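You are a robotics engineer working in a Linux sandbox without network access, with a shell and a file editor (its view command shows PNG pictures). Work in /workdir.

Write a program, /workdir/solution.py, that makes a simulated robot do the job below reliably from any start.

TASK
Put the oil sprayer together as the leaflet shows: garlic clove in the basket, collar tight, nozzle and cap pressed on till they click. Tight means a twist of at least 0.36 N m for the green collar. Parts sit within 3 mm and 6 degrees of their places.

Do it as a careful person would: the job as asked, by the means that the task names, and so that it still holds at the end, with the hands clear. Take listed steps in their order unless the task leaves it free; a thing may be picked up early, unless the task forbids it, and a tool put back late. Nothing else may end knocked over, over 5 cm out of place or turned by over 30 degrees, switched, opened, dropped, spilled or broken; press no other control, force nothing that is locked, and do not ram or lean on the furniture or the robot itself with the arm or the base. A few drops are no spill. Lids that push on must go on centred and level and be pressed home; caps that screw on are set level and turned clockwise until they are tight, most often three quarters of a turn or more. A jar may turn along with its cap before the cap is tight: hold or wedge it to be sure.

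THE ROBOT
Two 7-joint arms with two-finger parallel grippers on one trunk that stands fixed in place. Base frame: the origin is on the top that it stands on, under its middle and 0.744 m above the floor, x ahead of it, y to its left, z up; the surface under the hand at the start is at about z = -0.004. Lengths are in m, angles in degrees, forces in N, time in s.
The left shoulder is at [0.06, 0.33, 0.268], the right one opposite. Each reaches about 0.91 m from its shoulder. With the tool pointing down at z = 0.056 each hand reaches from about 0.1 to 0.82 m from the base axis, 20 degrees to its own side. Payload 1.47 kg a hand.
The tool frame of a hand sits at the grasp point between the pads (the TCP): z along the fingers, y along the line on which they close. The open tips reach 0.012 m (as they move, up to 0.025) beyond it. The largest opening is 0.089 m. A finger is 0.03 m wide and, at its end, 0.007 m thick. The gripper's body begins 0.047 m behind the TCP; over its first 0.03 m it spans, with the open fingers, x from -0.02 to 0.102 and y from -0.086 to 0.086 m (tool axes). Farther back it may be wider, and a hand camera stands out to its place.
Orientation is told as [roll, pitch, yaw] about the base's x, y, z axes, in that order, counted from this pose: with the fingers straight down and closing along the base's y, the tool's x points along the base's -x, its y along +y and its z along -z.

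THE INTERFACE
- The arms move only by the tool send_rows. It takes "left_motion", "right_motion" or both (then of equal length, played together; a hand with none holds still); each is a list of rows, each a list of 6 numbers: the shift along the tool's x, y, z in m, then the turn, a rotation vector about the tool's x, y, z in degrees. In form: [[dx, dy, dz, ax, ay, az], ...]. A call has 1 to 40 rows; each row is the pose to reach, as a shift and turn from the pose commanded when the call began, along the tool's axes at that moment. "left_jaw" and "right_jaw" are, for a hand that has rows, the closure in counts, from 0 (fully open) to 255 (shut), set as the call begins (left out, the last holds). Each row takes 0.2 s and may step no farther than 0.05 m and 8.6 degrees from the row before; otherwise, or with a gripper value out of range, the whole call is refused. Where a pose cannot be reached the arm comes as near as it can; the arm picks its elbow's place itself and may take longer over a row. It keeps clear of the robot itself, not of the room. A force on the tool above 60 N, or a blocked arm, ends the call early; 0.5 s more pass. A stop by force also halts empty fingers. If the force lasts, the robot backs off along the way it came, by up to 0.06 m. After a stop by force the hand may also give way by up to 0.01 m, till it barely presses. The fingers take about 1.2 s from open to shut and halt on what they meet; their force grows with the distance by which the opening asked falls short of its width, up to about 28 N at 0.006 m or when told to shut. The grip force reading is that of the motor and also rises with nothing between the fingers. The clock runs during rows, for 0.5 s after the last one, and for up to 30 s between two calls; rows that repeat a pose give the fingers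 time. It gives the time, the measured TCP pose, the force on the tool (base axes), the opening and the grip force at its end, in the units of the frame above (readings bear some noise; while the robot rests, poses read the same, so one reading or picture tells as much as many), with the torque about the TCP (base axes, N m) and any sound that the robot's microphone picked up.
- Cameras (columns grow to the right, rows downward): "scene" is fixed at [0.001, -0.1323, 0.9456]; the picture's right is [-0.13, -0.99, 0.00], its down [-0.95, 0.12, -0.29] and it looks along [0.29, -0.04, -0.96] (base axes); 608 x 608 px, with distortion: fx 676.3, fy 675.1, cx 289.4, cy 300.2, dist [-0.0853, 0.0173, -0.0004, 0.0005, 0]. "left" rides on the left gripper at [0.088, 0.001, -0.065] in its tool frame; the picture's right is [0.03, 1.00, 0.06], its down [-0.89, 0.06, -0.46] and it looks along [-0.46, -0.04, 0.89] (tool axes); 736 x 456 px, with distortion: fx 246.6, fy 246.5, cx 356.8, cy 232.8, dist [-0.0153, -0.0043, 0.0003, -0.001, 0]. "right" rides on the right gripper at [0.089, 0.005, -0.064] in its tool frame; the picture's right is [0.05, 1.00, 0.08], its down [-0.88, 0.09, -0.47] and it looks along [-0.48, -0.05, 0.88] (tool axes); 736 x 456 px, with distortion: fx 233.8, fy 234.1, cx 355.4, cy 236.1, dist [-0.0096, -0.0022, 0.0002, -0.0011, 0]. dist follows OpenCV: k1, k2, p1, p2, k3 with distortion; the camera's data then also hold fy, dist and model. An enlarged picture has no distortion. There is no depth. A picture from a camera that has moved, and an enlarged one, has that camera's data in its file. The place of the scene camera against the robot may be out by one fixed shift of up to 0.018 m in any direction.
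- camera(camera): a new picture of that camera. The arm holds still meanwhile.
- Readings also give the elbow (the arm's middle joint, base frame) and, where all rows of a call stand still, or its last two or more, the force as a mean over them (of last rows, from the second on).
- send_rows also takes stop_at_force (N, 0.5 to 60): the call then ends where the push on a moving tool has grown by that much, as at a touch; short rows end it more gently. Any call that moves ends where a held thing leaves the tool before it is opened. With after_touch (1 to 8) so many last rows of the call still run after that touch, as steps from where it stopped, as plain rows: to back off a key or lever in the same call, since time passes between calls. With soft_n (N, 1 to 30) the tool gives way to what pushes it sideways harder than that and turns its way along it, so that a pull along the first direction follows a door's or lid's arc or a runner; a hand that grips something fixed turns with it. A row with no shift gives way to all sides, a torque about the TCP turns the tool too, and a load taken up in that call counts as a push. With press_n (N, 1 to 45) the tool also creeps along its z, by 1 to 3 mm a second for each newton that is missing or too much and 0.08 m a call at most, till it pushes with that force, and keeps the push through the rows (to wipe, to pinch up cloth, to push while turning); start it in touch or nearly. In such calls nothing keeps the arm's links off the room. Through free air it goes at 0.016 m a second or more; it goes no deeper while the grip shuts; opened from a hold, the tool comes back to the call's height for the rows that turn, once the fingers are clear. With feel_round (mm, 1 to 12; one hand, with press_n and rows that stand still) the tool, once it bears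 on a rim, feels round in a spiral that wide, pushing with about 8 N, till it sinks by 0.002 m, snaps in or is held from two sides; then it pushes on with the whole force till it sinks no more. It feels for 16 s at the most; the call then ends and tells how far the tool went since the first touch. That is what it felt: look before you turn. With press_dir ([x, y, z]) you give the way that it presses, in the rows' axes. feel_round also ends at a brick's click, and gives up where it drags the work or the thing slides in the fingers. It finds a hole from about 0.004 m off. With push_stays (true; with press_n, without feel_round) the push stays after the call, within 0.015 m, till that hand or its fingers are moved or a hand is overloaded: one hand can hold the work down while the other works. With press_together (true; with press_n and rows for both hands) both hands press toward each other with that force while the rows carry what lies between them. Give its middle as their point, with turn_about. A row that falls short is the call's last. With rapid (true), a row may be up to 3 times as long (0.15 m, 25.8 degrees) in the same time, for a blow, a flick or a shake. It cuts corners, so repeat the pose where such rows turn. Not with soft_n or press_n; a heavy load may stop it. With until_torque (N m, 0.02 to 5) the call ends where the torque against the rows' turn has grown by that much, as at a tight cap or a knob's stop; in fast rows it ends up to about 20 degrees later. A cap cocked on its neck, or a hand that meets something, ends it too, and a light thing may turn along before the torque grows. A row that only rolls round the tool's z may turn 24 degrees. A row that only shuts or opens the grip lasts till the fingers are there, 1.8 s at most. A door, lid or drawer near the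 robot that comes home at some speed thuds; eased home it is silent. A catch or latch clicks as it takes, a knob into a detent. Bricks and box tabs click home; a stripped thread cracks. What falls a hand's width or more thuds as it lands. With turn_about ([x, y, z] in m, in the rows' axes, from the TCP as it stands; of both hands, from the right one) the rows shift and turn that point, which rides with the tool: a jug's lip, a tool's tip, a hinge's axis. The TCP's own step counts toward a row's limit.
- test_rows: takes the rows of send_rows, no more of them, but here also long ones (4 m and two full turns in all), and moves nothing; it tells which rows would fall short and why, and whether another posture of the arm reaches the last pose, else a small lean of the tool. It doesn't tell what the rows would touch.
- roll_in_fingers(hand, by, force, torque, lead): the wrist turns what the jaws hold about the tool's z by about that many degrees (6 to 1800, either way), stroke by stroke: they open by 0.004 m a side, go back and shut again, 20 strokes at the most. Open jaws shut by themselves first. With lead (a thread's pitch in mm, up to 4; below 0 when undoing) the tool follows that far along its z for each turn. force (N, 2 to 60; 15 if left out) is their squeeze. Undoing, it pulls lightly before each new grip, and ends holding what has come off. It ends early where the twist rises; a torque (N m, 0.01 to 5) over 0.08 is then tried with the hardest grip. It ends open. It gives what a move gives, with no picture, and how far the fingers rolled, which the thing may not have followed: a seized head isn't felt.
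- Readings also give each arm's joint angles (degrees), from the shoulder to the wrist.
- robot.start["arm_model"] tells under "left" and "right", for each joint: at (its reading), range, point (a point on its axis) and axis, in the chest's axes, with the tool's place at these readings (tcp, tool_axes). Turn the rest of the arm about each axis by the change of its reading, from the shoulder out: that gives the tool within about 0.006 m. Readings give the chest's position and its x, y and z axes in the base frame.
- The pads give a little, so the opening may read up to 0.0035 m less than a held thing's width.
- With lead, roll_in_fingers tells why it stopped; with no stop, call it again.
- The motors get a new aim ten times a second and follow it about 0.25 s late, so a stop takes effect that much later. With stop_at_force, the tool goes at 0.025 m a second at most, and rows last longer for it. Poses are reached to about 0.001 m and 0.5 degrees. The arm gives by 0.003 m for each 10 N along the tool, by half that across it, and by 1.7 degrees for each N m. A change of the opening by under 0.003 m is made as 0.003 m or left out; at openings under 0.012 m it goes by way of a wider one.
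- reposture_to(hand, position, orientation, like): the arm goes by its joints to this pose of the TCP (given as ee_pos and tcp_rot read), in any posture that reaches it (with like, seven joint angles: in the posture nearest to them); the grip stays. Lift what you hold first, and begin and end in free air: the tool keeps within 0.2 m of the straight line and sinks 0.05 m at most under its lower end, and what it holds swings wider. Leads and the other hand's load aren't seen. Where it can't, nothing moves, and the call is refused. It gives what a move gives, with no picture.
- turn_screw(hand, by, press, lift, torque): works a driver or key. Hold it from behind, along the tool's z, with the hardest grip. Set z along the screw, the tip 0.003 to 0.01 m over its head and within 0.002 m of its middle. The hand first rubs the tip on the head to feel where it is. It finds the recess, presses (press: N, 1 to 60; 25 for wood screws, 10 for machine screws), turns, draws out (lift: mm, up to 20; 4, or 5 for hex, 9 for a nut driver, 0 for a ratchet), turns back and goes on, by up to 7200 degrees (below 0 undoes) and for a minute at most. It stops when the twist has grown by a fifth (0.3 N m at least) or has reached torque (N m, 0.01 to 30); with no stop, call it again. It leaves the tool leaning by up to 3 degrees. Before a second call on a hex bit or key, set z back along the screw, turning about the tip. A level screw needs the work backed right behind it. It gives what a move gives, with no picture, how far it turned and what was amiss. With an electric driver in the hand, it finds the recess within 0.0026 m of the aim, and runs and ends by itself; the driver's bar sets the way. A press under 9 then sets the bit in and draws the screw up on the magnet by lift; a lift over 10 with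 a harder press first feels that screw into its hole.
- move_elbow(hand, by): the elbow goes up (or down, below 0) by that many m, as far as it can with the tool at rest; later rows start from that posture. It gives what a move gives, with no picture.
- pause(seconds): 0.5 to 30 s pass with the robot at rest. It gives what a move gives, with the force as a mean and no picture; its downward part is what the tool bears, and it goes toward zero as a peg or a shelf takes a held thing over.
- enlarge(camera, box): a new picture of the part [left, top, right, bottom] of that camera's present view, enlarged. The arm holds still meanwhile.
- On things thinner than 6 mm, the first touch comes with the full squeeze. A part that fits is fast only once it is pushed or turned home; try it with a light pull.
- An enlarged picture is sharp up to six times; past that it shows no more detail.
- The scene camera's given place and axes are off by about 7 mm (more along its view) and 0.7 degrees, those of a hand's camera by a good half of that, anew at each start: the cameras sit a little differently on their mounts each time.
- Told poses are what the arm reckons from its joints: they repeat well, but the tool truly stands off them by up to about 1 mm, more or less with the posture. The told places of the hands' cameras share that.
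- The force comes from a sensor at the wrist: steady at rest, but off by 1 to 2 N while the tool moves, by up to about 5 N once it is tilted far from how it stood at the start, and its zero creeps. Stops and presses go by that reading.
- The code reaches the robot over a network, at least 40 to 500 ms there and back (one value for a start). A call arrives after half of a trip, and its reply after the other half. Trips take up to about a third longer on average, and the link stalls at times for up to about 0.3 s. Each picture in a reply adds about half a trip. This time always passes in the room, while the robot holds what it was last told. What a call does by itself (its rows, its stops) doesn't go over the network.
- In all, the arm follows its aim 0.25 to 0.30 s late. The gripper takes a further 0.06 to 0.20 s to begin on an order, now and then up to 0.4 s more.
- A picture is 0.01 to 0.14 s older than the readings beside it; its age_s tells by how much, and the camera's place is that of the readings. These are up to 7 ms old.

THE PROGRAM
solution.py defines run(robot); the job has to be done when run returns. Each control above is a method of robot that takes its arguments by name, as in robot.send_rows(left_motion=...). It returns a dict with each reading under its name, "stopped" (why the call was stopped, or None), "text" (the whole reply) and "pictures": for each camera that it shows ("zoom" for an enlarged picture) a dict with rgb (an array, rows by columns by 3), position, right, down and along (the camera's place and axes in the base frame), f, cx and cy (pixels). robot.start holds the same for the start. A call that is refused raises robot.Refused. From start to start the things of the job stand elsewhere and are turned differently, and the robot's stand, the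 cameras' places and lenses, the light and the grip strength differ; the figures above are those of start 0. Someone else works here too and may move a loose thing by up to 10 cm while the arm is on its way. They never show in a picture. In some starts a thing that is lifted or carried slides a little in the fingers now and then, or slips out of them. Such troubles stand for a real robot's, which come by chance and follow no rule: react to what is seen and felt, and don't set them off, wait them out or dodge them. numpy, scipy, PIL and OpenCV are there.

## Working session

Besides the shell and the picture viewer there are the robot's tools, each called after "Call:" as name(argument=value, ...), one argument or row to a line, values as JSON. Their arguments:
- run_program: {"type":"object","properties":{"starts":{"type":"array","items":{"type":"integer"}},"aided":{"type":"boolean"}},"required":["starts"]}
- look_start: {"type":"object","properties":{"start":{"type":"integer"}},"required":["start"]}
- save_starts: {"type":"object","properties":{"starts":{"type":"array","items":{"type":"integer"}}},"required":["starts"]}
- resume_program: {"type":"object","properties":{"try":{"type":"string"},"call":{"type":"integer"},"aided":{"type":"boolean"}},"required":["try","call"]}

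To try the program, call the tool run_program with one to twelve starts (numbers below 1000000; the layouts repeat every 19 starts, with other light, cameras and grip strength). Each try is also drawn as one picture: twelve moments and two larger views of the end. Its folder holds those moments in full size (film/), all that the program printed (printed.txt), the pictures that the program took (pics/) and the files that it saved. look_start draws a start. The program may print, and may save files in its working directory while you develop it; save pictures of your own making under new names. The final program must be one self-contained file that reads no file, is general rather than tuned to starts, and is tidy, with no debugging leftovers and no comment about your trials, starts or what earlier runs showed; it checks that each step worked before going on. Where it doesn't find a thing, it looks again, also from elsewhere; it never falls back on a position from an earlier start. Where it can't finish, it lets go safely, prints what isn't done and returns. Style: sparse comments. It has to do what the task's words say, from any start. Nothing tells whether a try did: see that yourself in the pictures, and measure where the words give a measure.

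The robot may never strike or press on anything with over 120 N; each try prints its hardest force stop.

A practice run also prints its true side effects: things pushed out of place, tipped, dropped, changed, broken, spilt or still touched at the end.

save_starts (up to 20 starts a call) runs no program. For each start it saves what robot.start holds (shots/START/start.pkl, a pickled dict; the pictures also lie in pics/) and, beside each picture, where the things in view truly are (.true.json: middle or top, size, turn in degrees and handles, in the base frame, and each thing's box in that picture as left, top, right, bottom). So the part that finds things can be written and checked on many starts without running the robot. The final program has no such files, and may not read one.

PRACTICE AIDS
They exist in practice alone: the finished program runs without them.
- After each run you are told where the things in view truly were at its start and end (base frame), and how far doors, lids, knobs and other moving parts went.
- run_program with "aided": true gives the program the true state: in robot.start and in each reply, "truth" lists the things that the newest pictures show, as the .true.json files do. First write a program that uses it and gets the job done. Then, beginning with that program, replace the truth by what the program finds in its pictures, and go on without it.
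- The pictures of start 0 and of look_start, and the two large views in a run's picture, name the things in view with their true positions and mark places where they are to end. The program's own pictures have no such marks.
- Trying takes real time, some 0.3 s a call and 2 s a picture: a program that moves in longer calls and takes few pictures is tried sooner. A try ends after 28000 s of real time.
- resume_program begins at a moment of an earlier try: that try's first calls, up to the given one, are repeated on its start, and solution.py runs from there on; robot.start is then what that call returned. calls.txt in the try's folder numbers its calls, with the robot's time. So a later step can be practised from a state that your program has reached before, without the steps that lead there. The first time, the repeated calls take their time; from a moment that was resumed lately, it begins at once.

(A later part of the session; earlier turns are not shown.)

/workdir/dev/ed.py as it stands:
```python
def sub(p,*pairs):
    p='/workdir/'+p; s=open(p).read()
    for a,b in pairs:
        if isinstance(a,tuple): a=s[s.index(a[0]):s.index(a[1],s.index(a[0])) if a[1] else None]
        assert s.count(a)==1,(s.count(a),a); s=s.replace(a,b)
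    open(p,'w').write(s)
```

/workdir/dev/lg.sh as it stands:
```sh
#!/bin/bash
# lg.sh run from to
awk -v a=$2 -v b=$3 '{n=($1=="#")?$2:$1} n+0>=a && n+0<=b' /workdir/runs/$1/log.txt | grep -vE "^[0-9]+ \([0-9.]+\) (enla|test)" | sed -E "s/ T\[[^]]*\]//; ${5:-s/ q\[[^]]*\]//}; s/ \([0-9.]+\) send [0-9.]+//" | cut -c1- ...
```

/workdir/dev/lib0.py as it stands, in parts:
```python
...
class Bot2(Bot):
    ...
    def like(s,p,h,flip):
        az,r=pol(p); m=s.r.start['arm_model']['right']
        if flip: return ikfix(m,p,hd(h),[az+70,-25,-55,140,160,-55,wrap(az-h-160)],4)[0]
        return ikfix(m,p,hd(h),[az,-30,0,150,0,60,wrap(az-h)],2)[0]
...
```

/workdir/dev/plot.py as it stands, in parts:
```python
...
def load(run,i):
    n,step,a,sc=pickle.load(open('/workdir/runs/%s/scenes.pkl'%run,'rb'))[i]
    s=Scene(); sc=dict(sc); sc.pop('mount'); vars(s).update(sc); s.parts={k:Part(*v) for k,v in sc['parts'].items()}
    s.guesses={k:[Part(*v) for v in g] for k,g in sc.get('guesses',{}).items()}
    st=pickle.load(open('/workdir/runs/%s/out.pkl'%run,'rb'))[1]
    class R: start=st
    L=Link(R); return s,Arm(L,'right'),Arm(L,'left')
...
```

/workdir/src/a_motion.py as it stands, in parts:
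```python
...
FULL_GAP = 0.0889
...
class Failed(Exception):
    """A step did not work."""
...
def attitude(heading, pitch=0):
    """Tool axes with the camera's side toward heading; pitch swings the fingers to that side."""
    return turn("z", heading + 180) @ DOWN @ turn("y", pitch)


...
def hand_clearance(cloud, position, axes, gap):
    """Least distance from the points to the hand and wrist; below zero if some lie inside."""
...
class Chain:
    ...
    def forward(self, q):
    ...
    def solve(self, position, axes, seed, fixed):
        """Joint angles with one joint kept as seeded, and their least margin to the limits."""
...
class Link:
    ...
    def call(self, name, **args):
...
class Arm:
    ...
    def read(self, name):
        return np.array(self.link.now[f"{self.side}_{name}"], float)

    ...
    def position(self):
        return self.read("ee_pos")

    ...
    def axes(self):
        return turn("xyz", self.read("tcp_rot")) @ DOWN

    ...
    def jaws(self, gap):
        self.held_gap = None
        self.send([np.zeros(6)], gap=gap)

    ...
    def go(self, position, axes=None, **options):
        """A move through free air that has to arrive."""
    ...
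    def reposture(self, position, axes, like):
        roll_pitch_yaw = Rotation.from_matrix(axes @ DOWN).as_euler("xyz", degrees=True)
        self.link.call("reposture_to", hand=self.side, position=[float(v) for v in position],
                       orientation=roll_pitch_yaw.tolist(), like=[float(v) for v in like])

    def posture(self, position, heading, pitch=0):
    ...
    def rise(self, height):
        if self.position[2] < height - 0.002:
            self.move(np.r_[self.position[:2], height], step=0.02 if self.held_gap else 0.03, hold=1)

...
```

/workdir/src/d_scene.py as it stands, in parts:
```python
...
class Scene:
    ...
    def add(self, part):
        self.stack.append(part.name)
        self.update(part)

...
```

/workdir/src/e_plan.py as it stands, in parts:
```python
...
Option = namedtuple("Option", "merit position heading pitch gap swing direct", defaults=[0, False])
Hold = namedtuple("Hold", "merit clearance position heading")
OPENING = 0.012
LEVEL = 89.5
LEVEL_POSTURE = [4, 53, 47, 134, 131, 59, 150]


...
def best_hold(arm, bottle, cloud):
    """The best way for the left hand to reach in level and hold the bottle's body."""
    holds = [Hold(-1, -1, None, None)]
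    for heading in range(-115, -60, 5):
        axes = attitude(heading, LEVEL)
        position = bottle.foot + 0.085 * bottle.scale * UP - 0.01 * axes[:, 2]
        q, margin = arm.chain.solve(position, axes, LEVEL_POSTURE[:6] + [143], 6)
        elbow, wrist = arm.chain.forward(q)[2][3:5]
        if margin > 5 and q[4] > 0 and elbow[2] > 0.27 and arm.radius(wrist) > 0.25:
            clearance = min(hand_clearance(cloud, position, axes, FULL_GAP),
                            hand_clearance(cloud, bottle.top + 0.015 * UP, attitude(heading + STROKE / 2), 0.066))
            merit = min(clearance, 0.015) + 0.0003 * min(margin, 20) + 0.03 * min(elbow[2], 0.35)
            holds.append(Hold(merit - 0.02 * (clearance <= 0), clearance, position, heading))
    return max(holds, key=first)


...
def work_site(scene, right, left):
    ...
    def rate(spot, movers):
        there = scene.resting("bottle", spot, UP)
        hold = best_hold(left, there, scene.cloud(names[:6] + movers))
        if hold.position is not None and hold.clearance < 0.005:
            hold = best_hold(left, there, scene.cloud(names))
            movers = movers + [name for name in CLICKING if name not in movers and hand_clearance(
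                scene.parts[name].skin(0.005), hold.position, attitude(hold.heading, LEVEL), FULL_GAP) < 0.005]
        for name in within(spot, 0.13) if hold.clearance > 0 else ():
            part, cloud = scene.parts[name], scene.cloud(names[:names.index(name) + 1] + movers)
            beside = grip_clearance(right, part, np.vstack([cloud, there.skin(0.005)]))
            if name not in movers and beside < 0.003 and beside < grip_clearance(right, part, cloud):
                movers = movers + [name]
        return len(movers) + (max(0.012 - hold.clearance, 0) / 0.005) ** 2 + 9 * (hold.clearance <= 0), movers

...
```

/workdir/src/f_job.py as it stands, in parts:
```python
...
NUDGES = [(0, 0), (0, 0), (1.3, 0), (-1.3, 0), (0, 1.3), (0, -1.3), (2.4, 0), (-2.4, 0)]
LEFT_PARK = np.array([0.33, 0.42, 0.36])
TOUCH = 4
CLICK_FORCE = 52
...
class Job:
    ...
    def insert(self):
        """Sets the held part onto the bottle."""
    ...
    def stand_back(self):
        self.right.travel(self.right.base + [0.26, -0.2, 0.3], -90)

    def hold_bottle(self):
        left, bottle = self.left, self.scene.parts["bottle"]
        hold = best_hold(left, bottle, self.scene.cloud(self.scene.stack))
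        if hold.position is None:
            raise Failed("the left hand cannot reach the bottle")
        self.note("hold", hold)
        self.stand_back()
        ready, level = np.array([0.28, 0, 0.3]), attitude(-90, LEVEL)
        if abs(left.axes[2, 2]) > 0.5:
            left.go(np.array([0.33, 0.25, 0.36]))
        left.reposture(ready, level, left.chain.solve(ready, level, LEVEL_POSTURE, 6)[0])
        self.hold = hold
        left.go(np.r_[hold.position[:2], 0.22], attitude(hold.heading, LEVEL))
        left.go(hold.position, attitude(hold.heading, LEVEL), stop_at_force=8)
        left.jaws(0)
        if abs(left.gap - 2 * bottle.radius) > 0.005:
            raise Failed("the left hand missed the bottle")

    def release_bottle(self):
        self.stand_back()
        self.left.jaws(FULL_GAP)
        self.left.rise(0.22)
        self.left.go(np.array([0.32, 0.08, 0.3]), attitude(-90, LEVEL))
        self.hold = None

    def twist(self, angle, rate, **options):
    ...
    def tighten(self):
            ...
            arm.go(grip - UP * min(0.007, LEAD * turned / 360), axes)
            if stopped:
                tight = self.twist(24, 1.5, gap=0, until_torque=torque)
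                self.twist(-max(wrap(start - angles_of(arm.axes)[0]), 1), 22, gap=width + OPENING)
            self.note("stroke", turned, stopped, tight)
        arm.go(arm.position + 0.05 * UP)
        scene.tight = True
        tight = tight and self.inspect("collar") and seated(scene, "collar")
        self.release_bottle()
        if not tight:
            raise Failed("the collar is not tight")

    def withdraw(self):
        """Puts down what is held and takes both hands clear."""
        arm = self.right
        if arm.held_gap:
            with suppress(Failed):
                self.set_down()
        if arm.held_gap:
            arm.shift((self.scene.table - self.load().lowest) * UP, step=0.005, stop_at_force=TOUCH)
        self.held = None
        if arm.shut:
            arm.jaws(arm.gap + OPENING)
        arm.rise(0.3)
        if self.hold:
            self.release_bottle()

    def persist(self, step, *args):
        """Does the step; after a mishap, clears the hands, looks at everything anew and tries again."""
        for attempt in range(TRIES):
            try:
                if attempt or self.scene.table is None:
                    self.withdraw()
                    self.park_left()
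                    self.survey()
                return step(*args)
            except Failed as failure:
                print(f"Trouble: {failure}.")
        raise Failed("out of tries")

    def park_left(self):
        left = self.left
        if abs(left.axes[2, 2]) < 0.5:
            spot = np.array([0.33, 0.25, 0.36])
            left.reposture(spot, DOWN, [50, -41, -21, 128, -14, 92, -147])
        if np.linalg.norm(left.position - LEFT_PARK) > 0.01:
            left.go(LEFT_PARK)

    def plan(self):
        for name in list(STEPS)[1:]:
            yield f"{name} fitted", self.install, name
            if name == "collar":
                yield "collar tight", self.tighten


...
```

View /workdir/runs/032_start83/film.png

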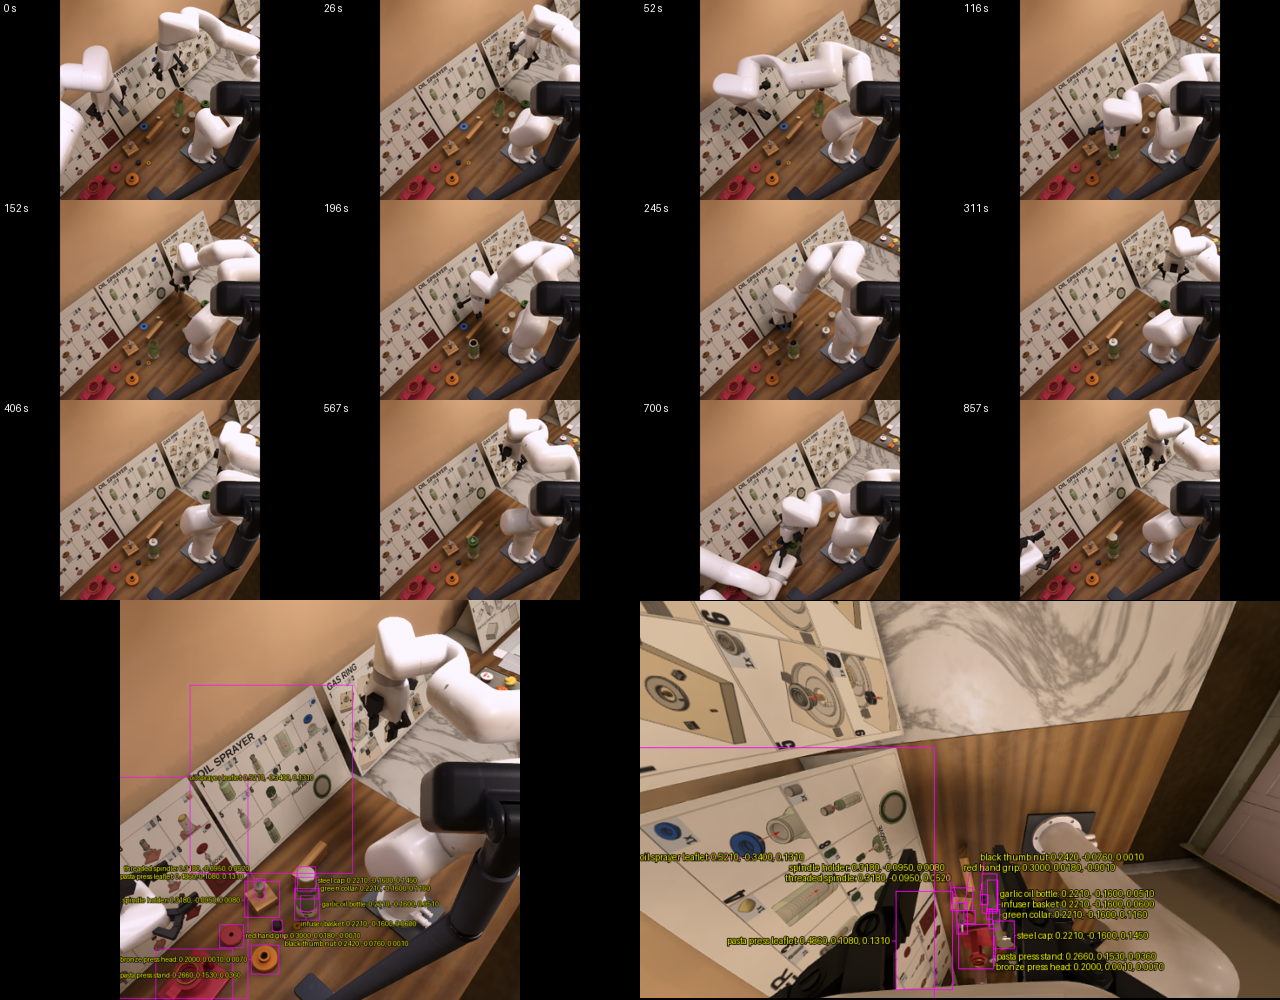

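```bash
cd /workdir && cat > /tmp/fk.py <<'E'
import sys; sys.path[:0]=['/workdir/dev']
from plot import *
np.set_printoptions(precision=2,suppress=True,linewidth=200)
s,r,l=load('032_start83',0)
def show(a,b,n=9):
    for q in np.linspace(a,b,n):
        at,tool,P,A=l.chain.forward(np.array(q,float)); print(q.round().astype(int),'tcp',at,'z',tool[:,2],'elbow',P[3],'j5',P[4],'j7',P[6],'cam',at+tool@[.11,0,-.07])
show([51,-42,-21,128,-14,92,-146],[-66,86,109,150,145,-8,144])
print()
show([44,-53,-35,126,-28,100,-164],[-66,86,109,150,145,-8,144])
E
python /tmp/fk.py; grep -h " l \[" runs/032_start82/log.txt runs/032_start84/log.txt runs/032_start94/log.txt | sed -E 's/F\[.*q\[/q[/' | cut -c1-110
```

```text
[  51  -42  -21  128  -14   92 -146] tcp [0.33 0.25 0.36] z [ 0.  0. -1.] elbow [-0.03  0.47  0.52] j5 [0.26 0.29 0.61] j7 [0.33 0.25 0.51] cam [0.22 0.25 0.43]
[  36  -26   -5  131    6   80 -110] tcp [0.33 0.14 0.29] z [-0.14 -0.08 -0.99] elbow [-0.    0.38  0.55] j5 [0.29 0.19 0.54] j7 [0.35 0.15 0.44] cam [0.25 0.07 0.38]
[ 22 -10  12 134  26  67 -74] tcp [0.32 0.06 0.2 ] z [-0.31 -0.24 -0.92] elbow [0.06 0.32 0.57] j5 [0.33 0.15 0.44] j7 [0.37 0.09 0.33] cam [ 0.34 -0.03  0.29]
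[  7   6  28 136  46  54 -37] tcp [0.32 0.01 0.11] z [-0.42 -0.46 -0.78] elbow [0.13 0.3  0.55] j5 [0.35 0.13 0.33] j7 [0.38 0.08 0.23] cam [ 0.43 -0.03  0.16]
[ -8  22  44 139  66  42  -1] tcp [ 0.3  -0.03  0.06] z [-0.4  -0.69 -0.61] elbow [0.21 0.31 0.53] j5 [0.34 0.13 0.26] j7 [0.36 0.07 0.15] cam [0.42 0.03 0.03]
[-22  38  60 142  85  30  35] tcp [ 0.29 -0.05  0.05] z [-0.27 -0.85 -0.45] elbow [0.26 0.36 0.48] j5 [0.33 0.13 0.23] j7 [0.33 0.07 0.12] cam [ 0.3   0.06 -0.01]
[-37  54  76 144 105  17  72] tcp [ 0.28 -0.07  0.09] z [-0.14 -0.94 -0.33] elbow [0.29 0.44 0.43] j5 [0.32 0.14 0.24] j7 [0.3  0.07 0.14] cam [0.19 0.02 0.08]
[-51  70  93 147 125   4 108] tcp [ 0.28 -0.06  0.18] z [-0.05 -0.98 -0.19] elbow [0.27 0.51 0.37] j5 [0.32 0.17 0.3 ] j7 [0.29 0.09 0.21] cam [0.2  0.   0.26]
[-66  86 109 150 145  -8 144] tcp [ 0.28 -0.    0.3 ] z [-0.01 -1.   -0.01] elbow [0.22 0.58 0.31] j5 [0.32 0.24 0.37] j7 [0.28 0.15 0.3 ] cam [0.28 0.07 0.41]

[  44  -53  -35  126  -28  100 -164] tcp [0.33 0.42 0.36] z [ 0.  0. -1.] elbow [-0.07  0.5   0.48] j5 [0.25 0.44 0.61] j7 [0.33 0.42 0.51] cam [0.22 0.42 0.43]
[  30  -36  -17  129   -6   86 -126] tcp [0.36 0.28 0.34] z [-0.03 -0.05 -1.  ] elbow [-0.04  0.41  0.54] j5 [0.29 0.32 0.58] j7 [0.36 0.29 0.49] cam [0.27 0.22 0.41]
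[ 16 -18   1 132  15  73 -87] tcp [0.38 0.17 0.25] z [-0.17 -0.2  -0.96] elbow [0.02 0.34 0.56] j5 [0.35 0.24 0.5 ] j7 [0.41 0.2  0.39] cam [0.38 0.08 0.34]
[  3  -1  19 135  37  60 -48] tcp [0.38 0.09 0.15] z [-0.3  -0.43 -0.85] elbow [0.1  0.31 0.56] j5 [0.38 0.2  0.38] j7 [0.43 0.15 0.27] cam [0.48 0.04 0.22]
[-11  16  37 138  58  46 -10] tcp [0.37 0.03 0.07] z [-0.31 -0.67 -0.67] elbow [0.19 0.32 0.54] j5 [0.38 0.18 0.28] j7 [0.41 0.13 0.17] cam [0.48 0.08 0.07]
[-25  34  55 141  80  32  28] tcp [ 0.34 -0.01  0.04] z [-0.2  -0.84 -0.5 ] elbow [0.25 0.37 0.49] j5 [0.35 0.17 0.23] j7 [0.37 0.11 0.12] cam [ 0.36  0.1  -0.02]
[-38  51  73 144 102  19  67] tcp [ 0.32 -0.04  0.08] z [-0.08 -0.93 -0.36] elbow [0.28 0.44 0.44] j5 [0.33 0.16 0.23] j7 [0.33 0.1  0.13] cam [0.22 0.05 0.06]
[-52  69  91 147 123   6 106] tcp [ 0.3  -0.05  0.17] z [-0.02 -0.98 -0.21] elbow [0.27 0.51 0.38] j5 [0.33 0.18 0.29] j7 [0.3 0.1 0.2] cam [0.21 0.01 0.25]
[-66  86 109 150 145  -8 144] tcp [ 0.28 -0.    0.3 ] z [-0.01 -1.   -0.01] elbow [0.22 0.58 0.31] j5 [0.32 0.24 0.37] j7 [0.28 0.15 0.3 ] cam [0.28 0.07 0.41]
1 (2.2) send 3.5 l [329.2 420.4 360.4] [0.0 0.0 -0.1] q[45 -53 -35 126 -28 100 -164]   basket 395 -58 45 y-47.
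135 (2.8) send 270.1 l [330.2 249.3 359.7] [0.1 0.0 -0.1] q[52 -42 -22 128 -15 92 -146]   collar 206 -139 121 
136 (4.8) repo 276.8 l [279.9 0.4 299.7] [12.7 89.5 102.9] q[-66 86 109 150 145 -8 144]   collar 206 -139 121 
137 (1.8) send 278.8 l [207.0 -127.4 220.2] [11.5 89.5 101.5] q[-37 64 90 151 148 30 140]   collar 206 -139 12
138 (4.8) send 285.6 l [207.8 -127.7 77.4] [11.7 89.5 101.7] q[-24 75 61 145 126 41 137]   collar 206 -139 121
139 (6.4) send 287.4 l [207.7 -128.0 77.5] [9.5 89.5 99.4] q[-24 75 61 144 126 41 137]   collar 208 -139 121 y
226 (4.4) send 458.0 l [207.3 -127.7 77.6] [2.1 89.5 90.3] q[-24 75 61 144 124 39 139]   collar 207 -139 114 y
227 (1.4) send 460.1 l [207.1 -127.3 220.3] [1.3 89.4 89.5] q[-37 63 90 150 145 28 143]   collar 207 -139 114 
228 (1.7) send 462.7 l [319.6 79.6 299.9] [4.5 89.8 94.5] q[-74 103 110 144 142 -30 140]   collar 207 -139 114
1 (2.3) send 3.7 l [329.5 420.0 360.1] [0.0 0.0 0.0] q[42 -51 -34 126 -26 99 -166]   basket 383 -330 56 y-113.
175 (2.0) send 358.9 l [329.8 249.7 359.9] [0.1 0.0 0.0] q[52 -42 -22 128 -15 92 -145]   collar 282 -399 142 y
176 (5.9) repo 365.9 l [280.0 -0.1 300.3] [19.5 89.4 109.5] q[-66 86 108 149 149 -8 138]   collar 282 -399 142
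177 (3.8) send 369.4 l [278.2 -390.2 220.0] [-10.6 89.6 94.4] q[18 65 69 99 172 39 128]   collar 282 -399 142 
178 (6.2) send 375.6 l [279.2 -389.2 90.5] [-5.8 89.6 99.2] q[23 79 61 95 157 46 133]   collar 282 -399 142 y-
179 (8.6) send 377.8 l [279.0 -389.2 90.7] [-6.6 89.6 98.3] q[23 79 61 95 157 46 133]   collar 282 -399 142 y-
242 (3.6) send 520.9 l [279.6 -389.0 90.5] [-6.4 89.6 96.8] q[22 79 61 94 155 43 135]   collar 282 -399 132 y-
243 (1.4) send 523.0 l [279.3 -388.9 220.0] [-2.9 89.6 100.4] q[18 65 69 98 170 37 130]   collar 282 -399 132 
244 (2.4) send 526.9 l [319.9 79.7 300.0] [-23.6 89.8 66.3] q[-74 102 109 144 145 -29 138]   collar 282 -399 1
1 (2.4) send 3.7 l [329.4 420.6 359.8] [-0.1 0.0 0.0] q[32 -47 -30 127 -22 96 -172]   basket 452 -314 52 y-39.
164 (1.2) send 289.3 l [329.8 250.1 359.9] [0.0 0.0 0.0] q[46 -41 -19 128 -12 92 -148]   collar 403 -400 130 y
165 (4.6) repo 296.1 l [279.4 0.2 300.1] [-12.4 89.6 77.5] q[-66 87 109 150 144 -8 144]   collar 403 -400 130 
166 (2.0) send 299.4 l [399.9 -389.7 218.5] [14.8 89.2 129.9] q[20 64 62 86 175 36 131]   collar 403 -400 130 
167 (4.5) send 305.6 l [399.6 -390.6 83.2] [-4.5 89.7 110.6] q[25 79 56 81 160 44 138]   collar 403 -400 130 y
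168 (4.5) send 307.3 l [399.5 -390.6 83.3] [-4.8 89.7 110.4] q[25 79 56 81 160 43 138]   collar 404 -400 130 y
223 (2.9) send 418.2 l [400.2 -389.6 83.3] [-7.1 89.7 106.3] q[24 79 56 81 158 42 140]   collar 404 -399 122 y
224 (1.3) send 420.0 l [400.1 -389.3 220.2] [-5.3 89.7 108.1] q[20 64 62 86 172 34 134]   collar 404 -399 122 
225 (2.4) send 423.7 l [319.3 79.9 299.7] [-22.2 89.5 67.9] q[-74 104 111 145 140 -30 142]   collar 404 -399 1
232 (4.2) repo 444.4 l [330.3 250.1 360.0] [0.0 0.0 0.2] q[49 -41 -21 128 -14 92 -147]   nozzle 302 -495 7 y78
233 (1.2) send 446.3 l [330.1 420.3 359.7] [-0.1 0.0 0.3] q[44 -52 -35 126 -28 100 -164]   nozzle 302 -495 7 y
```

```bash
cd /workdir && cat > /tmp/via.py <<'E'
import sys; sys.path[:0]=['/workdir/dev']
from plot import *
np.set_printoptions(precision=2,suppress=True,linewidth=200)
s,r,l=load('032_start83',0)
A=np.array([44,-53,-35,126,-28,100,-164.]); B=np.array([-66,86,109,150,145,-8,144.])
def pts(q):
    at,tool,P,_=l.chain.forward(q); return np.array([at,at+tool@[.11,0,-.07],P[3],P[4],P[6]])
def cost(V,verbose=False):
    Q=[A,*V,B]; c=0; allp=[]
    for a,b in zip(Q,Q[1:]):
        X=np.array([pts(q) for q in np.linspace(a,b,9)]); t=X[:,0]
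        dev=np.linalg.norm(t-np.linspace(t[0],t[-1],9),axis=1).max(); sink=min(t[0,2],t[-1,2])-t[:,2].min()
        c+=5*max(dev-.12,0)+5*max(sink-.015,0)+0.00002*np.abs(b-a).sum(); allp.append(X)
        if verbose: print('leg dev',dev,'sink',sink)
    X=np.vstack(allp); rad=np.array([.05,.02,.07,.07,.06])
    mx=(X[...,0]+rad).max(); mz=(X[...,2]-rad).min(); top=(X[...,2]+rad).max(); my=(X[...,1]+rad).max()
    sh=np.linalg.norm(X[:,[0,1,3,4]]-[.06,.33,.27],axis=2).min(); post=np.linalg.norm(X[...,:2],axis=2).min()
    el=np.linalg.norm(X[:,[0,1]]-(X[:,2:3]+X[:,3:4])/2,axis=2).min()
    if verbose: print('maxx',mx,'minz',mz,'top',top,'maxy',my,'shoulder',sh,'post',post,'minx',(X[...,0]-rad).min(),el)
    c+=max(mx,.39)+3*max(.235-mz,0)+2*max(top-.7,0)+2*max(my-.66,0)+3*max(.24-sh,0)+3*max(.25-post,0)+2*max(-.15-(X[...,0]-rad).min(),0)+3*max(.2-el,0)
    c+=.01*np.maximum(np.maximum(l.chain.low+10-V,V-l.chain.high+10),0).sum()
    return c
rng=np.random.default_rng(int(sys.argv[2])); n=int(sys.argv[1])
best=min((np.linspace(A,B,n+2)[1:-1]+rng.normal(0,35,(n,7)) for _ in range(300)),key=cost); cb=cost(best)
for i in range(5000):
    V=best+rng.normal(0,rng.choice([2,6,15]),best.shape)*(rng.random(best.shape)<.35); c=cost(V)
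    if c<cb: best,cb=V,c
best=best.round(); print(cost(best,True)); print(best.astype(int).tolist())
for a,b in zip([A,*best],[*best,B]):
    for q in np.linspace(a,b,4)[1:]: print(q.round().astype(int),*pts(q))
E
(timeout 500 python /tmp/via.py 1 0 > /tmp/v1.txt &  timeout 500 python /tmp/via.py 2 1 > /tmp/v2.txt; wait); cat /tmp/v1.txt /tmp/v2.txt
```

```text
leg dev 0.11941668814453646 sink 0.011096515365816184
leg dev 0.12256586622445857 sink 0.015158175749722447
maxx 0.46060572453300896 minz 0.23558521055139242 top 0.7135121077069888 maxy 0.6458036840628587 shoulder 0.2421331453036263 post 0.2603559204601489 minx -0.15075380230536 0.17513214942216176
0.5979213061621266
[[-44, -1, 103, 115, 106, 35, 6]]
[  15  -36   11  122   17   78 -107] [0.35 0.12 0.41] [0.26 0.05 0.49] [-0.07  0.35  0.54] [0.24 0.21 0.63] [0.32 0.16 0.56]
[-15 -18  57 119  61  57 -51] [ 0.33 -0.14  0.35] [ 0.39 -0.16  0.47] [0.01 0.27 0.56] [0.28 0.05 0.52] [ 0.34 -0.03  0.46]
[-44  -1 103 115 106  35   6] [ 0.32 -0.25  0.4 ] [ 0.41 -0.17  0.36] [0.08 0.28 0.56] [ 0.26 -0.01  0.48] [ 0.32 -0.1   0.43]
[-51  28 105 127 119  21  52] [ 0.41 -0.13  0.35] [ 0.35 -0.06  0.26] [0.18 0.4  0.53] [0.33 0.09 0.45] [0.38 0.01 0.37]
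[-59  57 107 138 132   6  98] [ 0.38 -0.05  0.29] [ 0.26 -0.01  0.33] [0.23 0.51 0.44] [0.35 0.18 0.4 ] [0.35 0.09 0.31]
[-66  86 109 150 145  -8 144] [ 0.28 -0.    0.3 ] [0.28 0.07 0.41] [0.22 0.58 0.31] [0.32 0.24 0.37] [0.28 0.15 0.3 ]
leg dev 0.09318608776122461 sink 0.002760765610070548
leg dev 0.031641940928423755 sink 5.953195887536955e-05
leg dev 0.11642526174920194 sink 0.0
maxx 0.41642955473314397 minz 0.23558521055139242 top 0.6959817262669008 maxy 0.6458036840628587 shoulder 0.2421331453036263 post 0.25114917807985077 minx -0.13887566326802142 0.17513214942216176
0.5129931064666587
[[38, 24, 29, 104, 78, 72, -26], [-74, 32, 125, 138, 81, 52, 46]]
[  42  -27  -14  119    7   91 -118] [0.33 0.15 0.37] [0.25 0.11 0.47] [0.   0.4  0.55] [0.3  0.23 0.62] [0.36 0.18 0.52]
[ 40  -2   8 111  43  81 -72] [ 0.24 -0.1   0.32] [ 0.26 -0.17  0.43] [0.09 0.3  0.56] [0.32 0.04 0.52] [ 0.32 -0.05  0.43]
[ 38  24  29 104  78  72 -26] [ 0.12 -0.28  0.31] [ 0.24 -0.33  0.3 ] [0.17 0.21 0.52] [ 0.28 -0.09  0.39] [ 0.24 -0.2   0.33]
[  1  27  61 115  79  65  -2] [ 0.19 -0.23  0.32] [ 0.3  -0.25  0.26] [0.21 0.28 0.52] [ 0.32 -0.02  0.38] [ 0.3  -0.13  0.33]
[-37  29  93 127  80  59  22] [ 0.23 -0.17  0.37] [ 0.31 -0.15  0.28] [0.2  0.37 0.52] [0.33 0.06 0.41] [ 0.32 -0.05  0.37]
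[-74  32 125 138  81  52  46] [ 0.24 -0.11  0.4 ] [ 0.3  -0.05  0.3 ] [0.14 0.44 0.53] [0.29 0.14 0.45] [0.31 0.03 0.41]
[-71  50 120 142 102  32  79] [ 0.34 -0.06  0.42] [ 0.27 -0.01  0.33] [0.17 0.51 0.48] [0.31 0.19 0.44] [0.35 0.08 0.39]
[-69  68 114 146 124  12 111] [ 0.36 -0.02  0.36] [0.25 0.03 0.39] [0.2  0.56 0.4 ] [0.32 0.23 0.41] [0.34 0.13 0.34]
[-66  86 109 150 145  -8 144] [ 0.28 -0.    0.3 ] [0.28 0.07 0.41] [0.22 0.58 0.31] [0.32 0.24 0.37] [0.28 0.15 0.3 ]
```

```bash
cd /workdir && sed -i 's/    c+=.01\*np.maximum/    c+=2*max(-.1-(X[...,1]-rad).min(),0)\n    c+=.01*np.maximum/; s/max(.2-el,0)/max(.17-el,0)/; s/range(5000)/range(6000)/' /tmp/via.py && time (timeout 550 python /tmp/via.py 2 2 > /tmp/v1.txt &  timeout 550 python /tmp/via.py 2 3 > /tmp/v2.txt; wait); cat /tmp/v1.txt /tmp/v2.txt
```

```text
leg dev 0.03168308410241132 sink 0.0
leg dev 0.09452932643256803 sink 0.011448905383494856
leg dev 0.11869838262555413 sink 0.0
maxx 0.49857698441833537 minz 0.23313989687191974 top 0.6994378348266901 maxy 0.6501635885712975 shoulder 0.23943589685263567 post 0.27619567058893607 minx -0.14111581952739738 0.17513214942216176
0.5373207819025062
[[-10, -6, 25, 117, 46, 100, 15], [-100, 26, 132, 135, 114, 68, 22]]
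[  26  -37  -15  123   -3  100 -104] [0.31 0.3  0.38] [0.27 0.21 0.46] [-0.06  0.4   0.53] [0.27 0.34 0.63] [0.33 0.31 0.52]
[  8 -22   5 120  21 100 -45] [0.32 0.17 0.34] [0.41 0.1  0.41] [0.   0.33 0.56] [0.34 0.26 0.59] [0.38 0.21 0.48]
[-10  -6  25 117  46 100  15] [0.34 0.06 0.33] [0.46 0.09 0.3 ] [0.08 0.31 0.56] [0.42 0.22 0.51] [0.42 0.15 0.42]
[-40   5  61 123  69  89  17] [ 0.36 -0.02  0.32] [0.46 0.02 0.25] [0.13 0.33 0.56] [0.43 0.2  0.42] [0.43 0.1  0.36]
[-70  15  96 129  91  79  20] [ 0.39 -0.05  0.4 ] [ 0.46 -0.02  0.3 ] [0.13 0.38 0.55] [0.4  0.2  0.41] [0.43 0.09 0.38]
[-100   26  132  135  114   68   22] [ 0.39 -0.03  0.52] [ 0.44 -0.01  0.4 ] [0.08 0.43 0.55] [0.34 0.21 0.47] [0.4  0.1  0.46]
[-89  46 124 140 124  43  63] [0.44 0.02 0.5 ] [0.36 0.02 0.4 ] [0.11 0.52 0.49] [0.33 0.25 0.46] [0.39 0.15 0.43]
[-77  66 117 145 135  17 103] [0.41 0.02 0.4 ] [0.29 0.06 0.42] [0.16 0.57 0.41] [0.33 0.26 0.42] [0.36 0.16 0.37]
[-66  86 109 150 145  -8 144] [ 0.28 -0.    0.3 ] [0.28 0.07 0.41] [0.22 0.58 0.31] [0.32 0.24 0.37] [0.28 0.15 0.3 ]
leg dev 0.11337162433800775 sink 0.0
leg dev 0.05817205558786577 sink 0.0
leg dev 0.05338362007716511 sink 0.0
maxx 0.47649137827489724 minz 0.23558521055139242 top 0.6993946521042229 maxy 0.6458036840628587 shoulder 0.2404078390778303 post 0.25440223620017866 minx -0.14354157166287634 0.17513214942216176
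0.4981713782748972
[[-16, -7, 35, 120, 101, 114, 41], [-78, 25, 108, 157, 140, 93, 104]]
[ 24 -38 -12 124  15 105 -96] [0.27 0.22 0.39] [0.25 0.15 0.5 ] [-0.06  0.4   0.53] [0.27 0.32 0.63] [0.31 0.27 0.52]
[  4 -22  12 122  58 109 -27] [0.25 0.04 0.43] [0.37 0.01 0.47] [-0.    0.32  0.56] [0.33 0.23 0.57] [0.34 0.14 0.5 ]
[-16  -7  35 120 101 114  41] [ 0.31 -0.04  0.53] [ 0.38 -0.04  0.42] [0.07 0.3  0.56] [0.4  0.2  0.49] [0.4  0.07 0.49]
[-37   4  59 132 114 107  62] [ 0.37 -0.05  0.46] [ 0.35 -0.03  0.34] [0.12 0.32 0.56] [0.4  0.2  0.38] [0.42 0.08 0.38]
[-57  14  84 145 127 100  83] [ 0.4  -0.03  0.42] [ 0.3  -0.02  0.34] [0.15 0.37 0.55] [0.35 0.2  0.32] [0.39 0.09 0.33]
[-78  25 108 157 140  93 104] [ 0.38 -0.    0.42] [0.26 0.02 0.39] [0.13 0.43 0.54] [0.29 0.21 0.31] [0.34 0.1  0.32]
[-74  45 108 155 142  59 117] [ 0.39 -0.02  0.38] [0.28 0.02 0.41] [0.16 0.51 0.49] [0.29 0.21 0.34] [0.33 0.1  0.31]
[-70  66 109 152 143  26 131] [ 0.35 -0.03  0.34] [0.28 0.04 0.42] [0.2  0.56 0.4 ] [0.3  0.23 0.36] [0.31 0.11 0.31]
[-66  86 109 150 145  -8 144] [ 0.28 -0.    0.3 ] [0.28 0.07 0.41] [0.22 0.58 0.31] [0.32 0.24 0.37] [0.28 0.15 0.3 ]
real	0m12.093s
user	0m23.501s
sys	0m0.075s
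```

```bash
cd /workdir && sed -i 's/range(6000)/range(25000)/; s/max(-.1-/max(-.12-/' /tmp/via.py && for k in 1 2 3; do (timeout 550 python /tmp/via.py 2 1$k > /tmp/v1$k.txt &  timeout 550 python /tmp/via.py 2 2$k > /tmp/v2$k.txt; wait); done; for f in /tmp/v[12][123].txt; do sed -n 4,6p $f | sed -E 's/(\.[0-9]{3})[0-9]+/\1/g'; done
```

```text
maxx 0.458 minz 0.230 top 0.699 maxy 0.645 shoulder 0.240 post 0.252 minx -0.138 0.175
0.497
[[35, -29, -14, 119, 74, 97, 20], [-61, 12, 91, 133, 74, 78, 144]]
maxx 0.445 minz 0.235 top 0.694 maxy 0.645 shoulder 0.240 post 0.246 minx -0.138 0.175
0.487
[[24, -11, 2, 116, 32, 95, -158], [-66, 3, 95, 146, 116, 106, 10]]
maxx 0.447 minz 0.235 top 0.700 maxy 0.645 shoulder 0.240 post 0.250 minx -0.138 0.175
0.469
[[9, -6, 23, 116, 38, 90, -140], [-78, 7, 107, 145, 106, 99, 10]]
maxx 0.497 minz 0.232 top 0.706 maxy 0.645 shoulder 0.241 post 0.248 minx -0.138 0.175
0.543
[[6, 11, 32, 105, 21, 118, -39], [-64, 15, 95, 126, 75, 68, 33]]
maxx 0.546 minz 0.235 top 0.684 maxy 0.645 shoulder 0.241 post 0.263 minx -0.142 0.175
0.571
[[11, -26, 16, 134, 97, 55, 7], [-77, 0, 131, 116, 135, -13, 14]]
maxx 0.461 minz 0.235 top 0.691 maxy 0.645 shoulder 0.239 post 0.247 minx -0.138 0.175
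0.493
[[32, -6, 0, 115, 29, 95, -120], [-59, 14, 89, 137, 104, 99, -36]]
```

```bash
cd /workdir && cat > /tmp/fk.py <<'E'
import sys,glob; sys.path[:0]=['/workdir/dev']
from plot import *
np.set_printoptions(precision=2,suppress=True,linewidth=200)
Q=np.array([[44,-53,-35,126,-28,100,-164],[10,-6,23,118,38,90,-140],[-78,7,107,145,106,99,10],[-66,86,109,150,145,-8,144]],float)
s,r,l=load('032_start83',0)
def pts(q):
    at,tool,P,_=l.chain.forward(q); return np.array([at,at+tool@[.11,0,-.07],P[3],P[4],P[6]])
def leg(a,b):
    t=np.array([pts(q)[0] for q in np.linspace(a,b,15)]); return np.linalg.norm(t-np.linspace(t[0],t[-1],15),axis=1).max().round(3),(min(t[0,2],t[-1,2])-t[:,2].min()).round(3)
for a,b in zip(Q,Q[1:]):
    print(leg(a,b))
    for q in np.linspace(a,b,5)[1:]: print(q.round().astype(int),*pts(q))
seen=set()
for f in sorted(glob.glob('shots/*/start.pkl')):
    st=pickle.load(open(f,'rb')); q=np.array(st['left_joint angles']); key=tuple((q/8).round())
    if key in seen: continue
    seen.add(key); print(f.split('/')[1],q.round(),np.array(st['left_ee_pos']),np.array(st['right_ee_pos']),np.abs(Q-q).sum(1).argmin(),*leg(q,Q[0]))
E
python /tmp/fk.py
```

```text
(np.float64(0.041), np.float64(0.0))
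[  36  -41  -20  124  -12   98 -158] [0.33 0.32 0.38] [0.22 0.31 0.45] [-0.06  0.44  0.52] [0.27 0.35 0.63] [0.33 0.32 0.53]
[  27  -30   -6  122    5   95 -152] [0.32 0.21 0.36] [0.23 0.2  0.45] [-0.03  0.38  0.55] [0.3  0.25 0.61] [0.35 0.22 0.51]
[  18  -18    8  120   22   92 -146] [0.31 0.1  0.32] [0.23 0.1  0.43] [0.02 0.34 0.56] [0.33 0.18 0.56] [0.36 0.13 0.46]
[  10   -6   23  118   38   90 -140] [0.28 0.   0.29] [0.24 0.01 0.41] [0.07 0.31 0.56] [0.37 0.12 0.51] [0.37 0.05 0.4 ]
(np.float64(0.065), np.float64(0.011))
[ -12   -3   44  125   55   92 -102] [ 0.25 -0.03  0.28] [ 0.29 -0.06  0.4 ] [0.09 0.3  0.56] [0.37 0.13 0.44] [0.36 0.05 0.35]
[-34   0  65 132  72  94 -65] [ 0.24 -0.06  0.3 ] [ 0.35 -0.09  0.35] [0.11 0.3  0.56] [0.37 0.15 0.39] [0.34 0.05 0.32]
[-56   4  86 138  89  97 -28] [ 0.25 -0.07  0.33] [ 0.37 -0.08  0.29] [0.12 0.32 0.56] [0.36 0.17 0.36] [0.34 0.05 0.31]
[-78   7 107 145 106  99  10] [ 0.29 -0.06  0.38] [ 0.34 -0.06  0.26] [0.11 0.34 0.56] [0.33 0.19 0.34] [0.34 0.06 0.32]
(np.float64(0.116), np.float64(0.0))
[-75  27 108 146 116  72  44] [ 0.36 -0.06  0.39] [ 0.32 -0.04  0.27] [0.14 0.43 0.54] [0.33 0.2  0.36] [0.36 0.08 0.33]
[-72  46 108 148 126  46  77] [ 0.39 -0.04  0.37] [ 0.28 -0.01  0.32] [0.17 0.51 0.48] [0.32 0.21 0.37] [0.36 0.1  0.33]
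[-69  66 108 149 135  19 110] [ 0.36 -0.02  0.33] [0.26 0.03 0.39] [0.2  0.56 0.4 ] [0.32 0.23 0.37] [0.33 0.12 0.31]
[-66  86 109 150 145  -8 144] [ 0.28 -0.    0.3 ] [0.28 0.07 0.41] [0.22 0.58 0.31] [0.32 0.24 0.37] [0.28 0.15 0.3 ]
0 [  28.    6.   10.   93.   -1.   82. -142.] [0.46 0.02 0.33] [ 0.4  -0.33  0.32] 1 0.079 0.0
1 [  32.    9.    9.   94.   -1.   78. -139.] [ 0.46 -0.01  0.31] [ 0.38 -0.47  0.32] 1 0.085 0.0
10 [  44.    3.    4.  100.   -0.   77. -132.] [ 0.39 -0.04  0.31] [ 0.41 -0.5   0.34] 1 0.082 0.0
11 [  32.   11.   10.   89.   -2.   80. -138.] [ 0.46 -0.02  0.32] [ 0.34 -0.51  0.38] 1 0.091 0.0
110 [  47.   20.    0.   80.   -0.   80. -133.] [ 0.45 -0.09  0.29] [ 0.38 -0.52  0.32] 1 0.111 0.0
12 [  45.    3.    3.  103.   -0.   75. -132.] [ 0.39 -0.04  0.3 ] [ 0.4  -0.52  0.36] 1 0.082 0.0
13 [  45.    3.    4.  100.   -0.   77. -132.] [ 0.39 -0.04  0.31] [ 0.34 -0.51  0.34] 1 0.083 0.0
14 [  42.    2.    6.  103.   -0.   75. -132.] [ 0.39 -0.03  0.3 ] [ 0.33 -0.42  0.35] 1 0.081 0.0
15 [  30.   10.   11.   83.   -2.   87. -139.] [ 0.46 -0.01  0.36] [ 0.37 -0.43  0.33] 1 0.088 0.0
16 [  46.   -5.    8.   96.    1.   89. -126.] [ 0.32 -0.03  0.39] [ 0.37 -0.52  0.34] 1 0.077 0.0
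17 [  41.    2.    6.  100.   -0.   78. -132.] [ 0.39 -0.03  0.32] [ 0.4  -0.5   0.33] 1 0.08 0.0
18 [  40.   -3.   16.   94.    1.   89. -125.] [ 0.32 -0.05  0.39] [ 0.39 -0.51  0.34] 1 0.084 0.0
19 [  25.    6.   13.   91.   -1.   83. -142.] [0.46 0.02 0.34] [ 0.39 -0.34  0.36] 1 0.08 0.0
2 [  50.   -4.    5.   97.    0.   86. -124.] [ 0.32 -0.05  0.37] [ 0.38 -0.54  0.3 ] 1 0.081 0.0
23 [  55.   -2.    1.   94.    0.   88. -123.] [ 0.32 -0.06  0.38] [ 0.37 -0.53  0.34] 1 0.085 0.0
24 [  30.   10.   12.   84.   -2.   86. -138.] [ 0.46 -0.01  0.35] [ 0.19 -0.71  0.38] 1 0.089 0.0
25 [  42.    7.   10.   91.   -1.   81. -128.] [ 0.39 -0.07  0.33] [ 0.41 -0.45  0.33] 1 0.094 0.0
26 [  42.    3.    6.   99.   -0.   78. -131.] [ 0.39 -0.04  0.32] [ 0.07 -0.73  0.29] 1 0.084 0.0
27 [  40.    5.   11.  100.   -1.   75. -130.] [ 0.39 -0.06  0.3 ] [ 0.37 -0.52  0.31] 1 0.09 0.0
29 [  48.    5.    1.   94.   -0.   81. -131.] [ 0.39 -0.05  0.33] [ 0.42 -0.48  0.29] 1 0.086 0.0
30 [  51.   -5.    4.   97.    0.   88. -125.] [ 0.32 -0.04  0.38] [ 0.33 -0.5   0.38] 1 0.078 0.0
32 [  30.    9.   11.   96.   -2.   75. -139.] [ 0.46 -0.01  0.29] [ 0.07 -0.73  0.28] 1 0.087 0.0
33 [  41.   -7.   12.   98.    1.   88. -127.] [ 0.32 -0.03  0.38] [ 0.37 -0.47  0.3 ] 1 0.075 0.0
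34 [  42.    2.    5.   92.   -0.   86. -133.] [ 0.39 -0.03  0.37] [ 0.19 -0.71  0.31] 1 0.08 0.0
4 [  30.   19.   12.   81.   -4.   80. -137.] [ 0.5  -0.04  0.3 ] [ 0.34 -0.38  0.35] 1 0.105 0.0
53 [  27.   18.   14.   85.   -4.   77. -138.] [ 0.5  -0.03  0.28] [ 0.39 -0.44  0.33] 1 0.103 0.0
6 [  41.    7.   10.   95.   -1.   78. -128.] [ 0.38 -0.07  0.31] [ 0.43 -0.46  0.36] 1 0.095 0.0
7 [  29.   10.   13.   86.   -2.   85. -139.] [ 0.46 -0.    0.35] [ 0.07 -0.73  0.37] 1 0.087 0.0
8 [  22.   20.   19.   83.   -7.   78. -139.] [ 0.52 -0.01  0.28] [ 0.19 -0.71  0.29] 1 0.105 0.0
9 [  53.   -5.    2.   98.    0.   88. -126.] [ 0.32 -0.04  0.38] [ 0.07 -0.73  0.34] 1 0.077 0.0
91 [  46.    7.    4.   90.   -0.   84. -129.] [ 0.39 -0.06  0.35] [ 0.37 -0.47  0.3 ] 1 0.091 0.0
```

```bash
cd /workdir && cat dev/ed.py && cat > /tmp/e1.py <<'E'
import sys; sys.path.insert(0,'/workdir/dev')
from ed import sub
sub('src/a_motion.py',
('''        self.link.call("reposture_to", hand=self.side, position=[float(v) for v in position],
                       orientation=roll_pitch_yaw.tolist(), like=[float(v) for v in like])
''','''        if self.link.call("reposture_to", hand=self.side, position=position.tolist(),
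                          orientation=roll_pitch_yaw.tolist(), like=like.tolist())["stopped"]:
            raise Failed(f"the {self.side} arm met something on its way")

    def pass_through(self, postures):
        """Goes by the joints from the nearest of the postures on to the last."""
        distances = np.abs(postures - self.read("joint angles")).max(1)
        for q in postures[distances.argmin() + (distances.min() < 15):]:
            self.reposture(*self.chain.forward(q)[:2], q)
'''))
sub('src/e_plan.py',
('''LEVEL_POSTURE = [4, 53, 47, 134, 131, 59, 150]
''','''LEVEL_POSTURE = [4, 53, 47, 134, 131, 59, 143]
'''),
('LEVEL_POSTURE[:6] + [143]','LEVEL_POSTURE'),
('''Hold = namedtuple("Hold", "merit clearance position heading")''','''Hold = namedtuple("Hold", "merit clearance position heading gap")'''),
('''    holds = [Hold(-1, -1, None, None)]''','''    holds, gap = [Hold(-1, -1, None, None, None)], 2 * bottle.radius + 0.018'''),
('hand_clearance(cloud, position, axes, FULL_GAP),','hand_clearance(cloud, position, axes, gap),'),
('clearance, position, heading))','clearance, position, heading, gap))'),
('attitude(hold.heading, LEVEL), FULL_GAP) < 0.005]','attitude(hold.heading, LEVEL), hold.gap) < 0.005]'))
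sub('src/f_job.py',
('''LEFT_PARK = np.array([0.33, 0.42, 0.36])
''','''# Postures that take the left arm from its rest to a level hand, high above the table and close to the trunk.
LEVELLING = np.array([[44, -53, -35, 126, -28, 100, -164], [10, -6, 23, 118, 38, 90, -140],
                      [-78, 7, 107, 145, 106, 99, 10], [-66, 86, 109, 150, 145, -8, 144]], float)
'''),
('''        ready, level = np.array([0.28, 0, 0.3]), attitude(-90, LEVEL)
        if abs(left.axes[2, 2]) > 0.5:
            left.go(np.array([0.33, 0.25, 0.36]))
        left.reposture(ready, level, left.chain.solve(ready, level, LEVEL_POSTURE, 6)[0])
        self.hold = hold
        left.go(np.r_[hold.position[:2], 0.22], attitude(hold.heading, LEVEL))
''','''        left.pass_through(LEVELLING)
        self.hold = hold
        left.go(np.r_[hold.position[:2], 0.22], attitude(hold.heading, LEVEL), gap=hold.gap)
'''),
('''    def release_bottle(self):
        self.stand_back()
        self.left.jaws(FULL_GAP)
        self.left.rise(0.22)
        self.left.go(np.array([0.32, 0.08, 0.3]), attitude(-90, LEVEL))
        self.hold = None
''','''    def rest_left(self):
        left = self.left
        if self.hold:
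            self.stand_back()
            left.jaws(self.hold.gap)
            left.rise(0.22)
            left.go(*left.chain.forward(LEVELLING[-1])[:2])
            self.hold = None
        left.pass_through(LEVELLING[::-1])
'''),
('''        self.release_bottle()
        if not tight''','''        self.rest_left()
        if not tight'''),
('''        if self.hold:
            self.release_bottle()
''','''        self.rest_left()
'''),
('''                    self.park_left()
''',''),
(('    def park_left(self):','    def plan(self):'),''))
E
python /tmp/e1.py; grep -n -B3 -A6 "def plan" src/f_job.py
```

```text
def sub(p,*pairs):
    p='/workdir/'+p; s=open(p).read()
    for a,b in pairs:
        if isinstance(a,tuple): a=s[s.index(a[0]):s.index(a[1],s.index(a[0])) if a[1] else None]
        assert s.count(a)==1,(s.count(a),a); s=s.replace(a,b)
    open(p,'w').write(s)
485-                print(f"Trouble: {failure}.")
486-        raise Failed("out of tries")
487-
488:    def plan(self):
489-        for name in list(STEPS)[1:]:
490-            yield f"{name} fitted", self.install, name
491-            if name == "collar":
492-                yield "collar tight", self.tighten
493-
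494-
```

```bash
cd /workdir && cat dev/x_drop.py; grep -H "s96" runs/031_*/notes.txt | cut -c1-150; for r in 59 61 63; do n=$(grep -m1 "s96" runs/031_start$r/notes.txt | cut -d' ' -f1); [ -n "$n" ] && dev/lg.sh 031_start$r $((n+3)) $((n+14)) 170; done
```

```text
# data collection: lets some parts fall, then pictures them
TRIES=3
class DevJob(DevJob):
    def plan(s):
        yield 'drops',s.drops
        for n in FALLEN: yield n,s.stand_up,n
    def stand_up(s,n):
        if not standing(s.find(n)): s.fetch(n); s.set_down()
    def result(s):
        s.link.call('camera',camera='scene'); s.say('END',*['%s t%s'%(n,s.link.truth[n]['tilt']) for n in FALLEN])
    def drops(s):
        rng=np.random.default_rng(int(abs(s.scene.table)*1e7)); arm=s.right
        names=[str(rng.choice(['bottle','basket','pump'],p=[.3,.3,.4]))]+[str(n) for n in rng.permutation(['seal','collar','nozzle','cap'])[:2]]
        for n in names[::-1]:
            s.link.watch=n
            try:
                s.pick(n); arm.rise(arm.position[2]+(.04 if n in('bottle','basket') else .13))
                h,p=angles_of(arm.axes)
                arm.move(arm.position,attitude(h,p+(50 if n=='bottle' else 40 if n=='basket' else 10 if n=='pump' else rng.uniform(30,50))),stop_at_force=8)
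                arm.jaws(arm.gap+.02); s.held=None; arm.rise(.26); arm.go(arm.position,attitude(h))
            except Failed as e: s.say('x',e); s.held=None; arm.jaws(.08); arm.rise(.3)
        s.survey()
runs/031_start52/notes.txt:229 1271s grip 0.025 [279.8 -541.3 25.8] h-60 p-25 g53 s96
runs/031_start54/notes.txt:173 969s grip 0.008815 [381.8 -288.8 27.8] h-60 p-30 g54 s96
runs/031_start54/notes.txt:220 1305s grip 0.01268 [385.2 -289.6 27.5] h-60 p-35 g54 s96
runs/031_start54/notes.txt:265 1512s grip 0.01289 [383.7 -287.0 27.4] h-60 p-35 g54 s96
runs/031_start61/notes.txt:109 832s grip 0.001967 [375.0 -433.5 28.1] h-140 p-25 g53 s96
runs/031_start61/notes.txt:153 1157s grip 0.007483 [373.2 -434.5 28.5] h-160 p-30 g53 s96
# 112 confirm seal k1.011 tilt 179.8 (180) err[-0.8 1.0 -0.3] 0.6124
113 r [375.4 -433.9 31.6] [0.1 -24.6 40.0] F[0.1 0.4 -0.8] g53.7 row 1: touch  seal 374 -434 5 y-74.0 t180
# 113 TROUBLE the fingers met something beside the seal
114 r [374.0 -433.4 300.1] [0.1 -24.5 40.0] F[0.2 0.1 -0.4] g53.7   seal 374 -434 5 y-74.0 t180
115 r [373.3 -434.2 379.3] [0.1 -24.6 40.0] F[-0.1 0.1 -0.8] g53.7   seal 374 -434 5 y-74.0 t180
116 (1.5) repo 287.8 r [309.7 -550.6 360.0] [-0.1 0.1 90.0] F[-0.4 0.1 -0.6] g53.7   seal 374 -434 5 y-74.0 t180
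117 r [300.4 -659.7 329.8] [0.0 0.0 90.0] F[0.2 0.0 -0.2] g88.8   seal 374 -434 5 y-74.0 t180
119 r [349.5 -499.7 330.4] [-0.1 24.9 89.8] F[0.1 0.3 -0.7] g88.8   seal 374 -434 5 y-74.0 t180
121 r [280.0 -400.4 330.3] [0.0 0.2 90.2] F[0.2 0.1 -0.6] g88.8   seal 374 -434 5 y-74.0 t180
123 r [400.5 -499.8 329.3] [-0.2 -0.3 179.9] F[-0.4 0.4 -0.1] g88.8   seal 374 -434 5 y-74.0 t180
```

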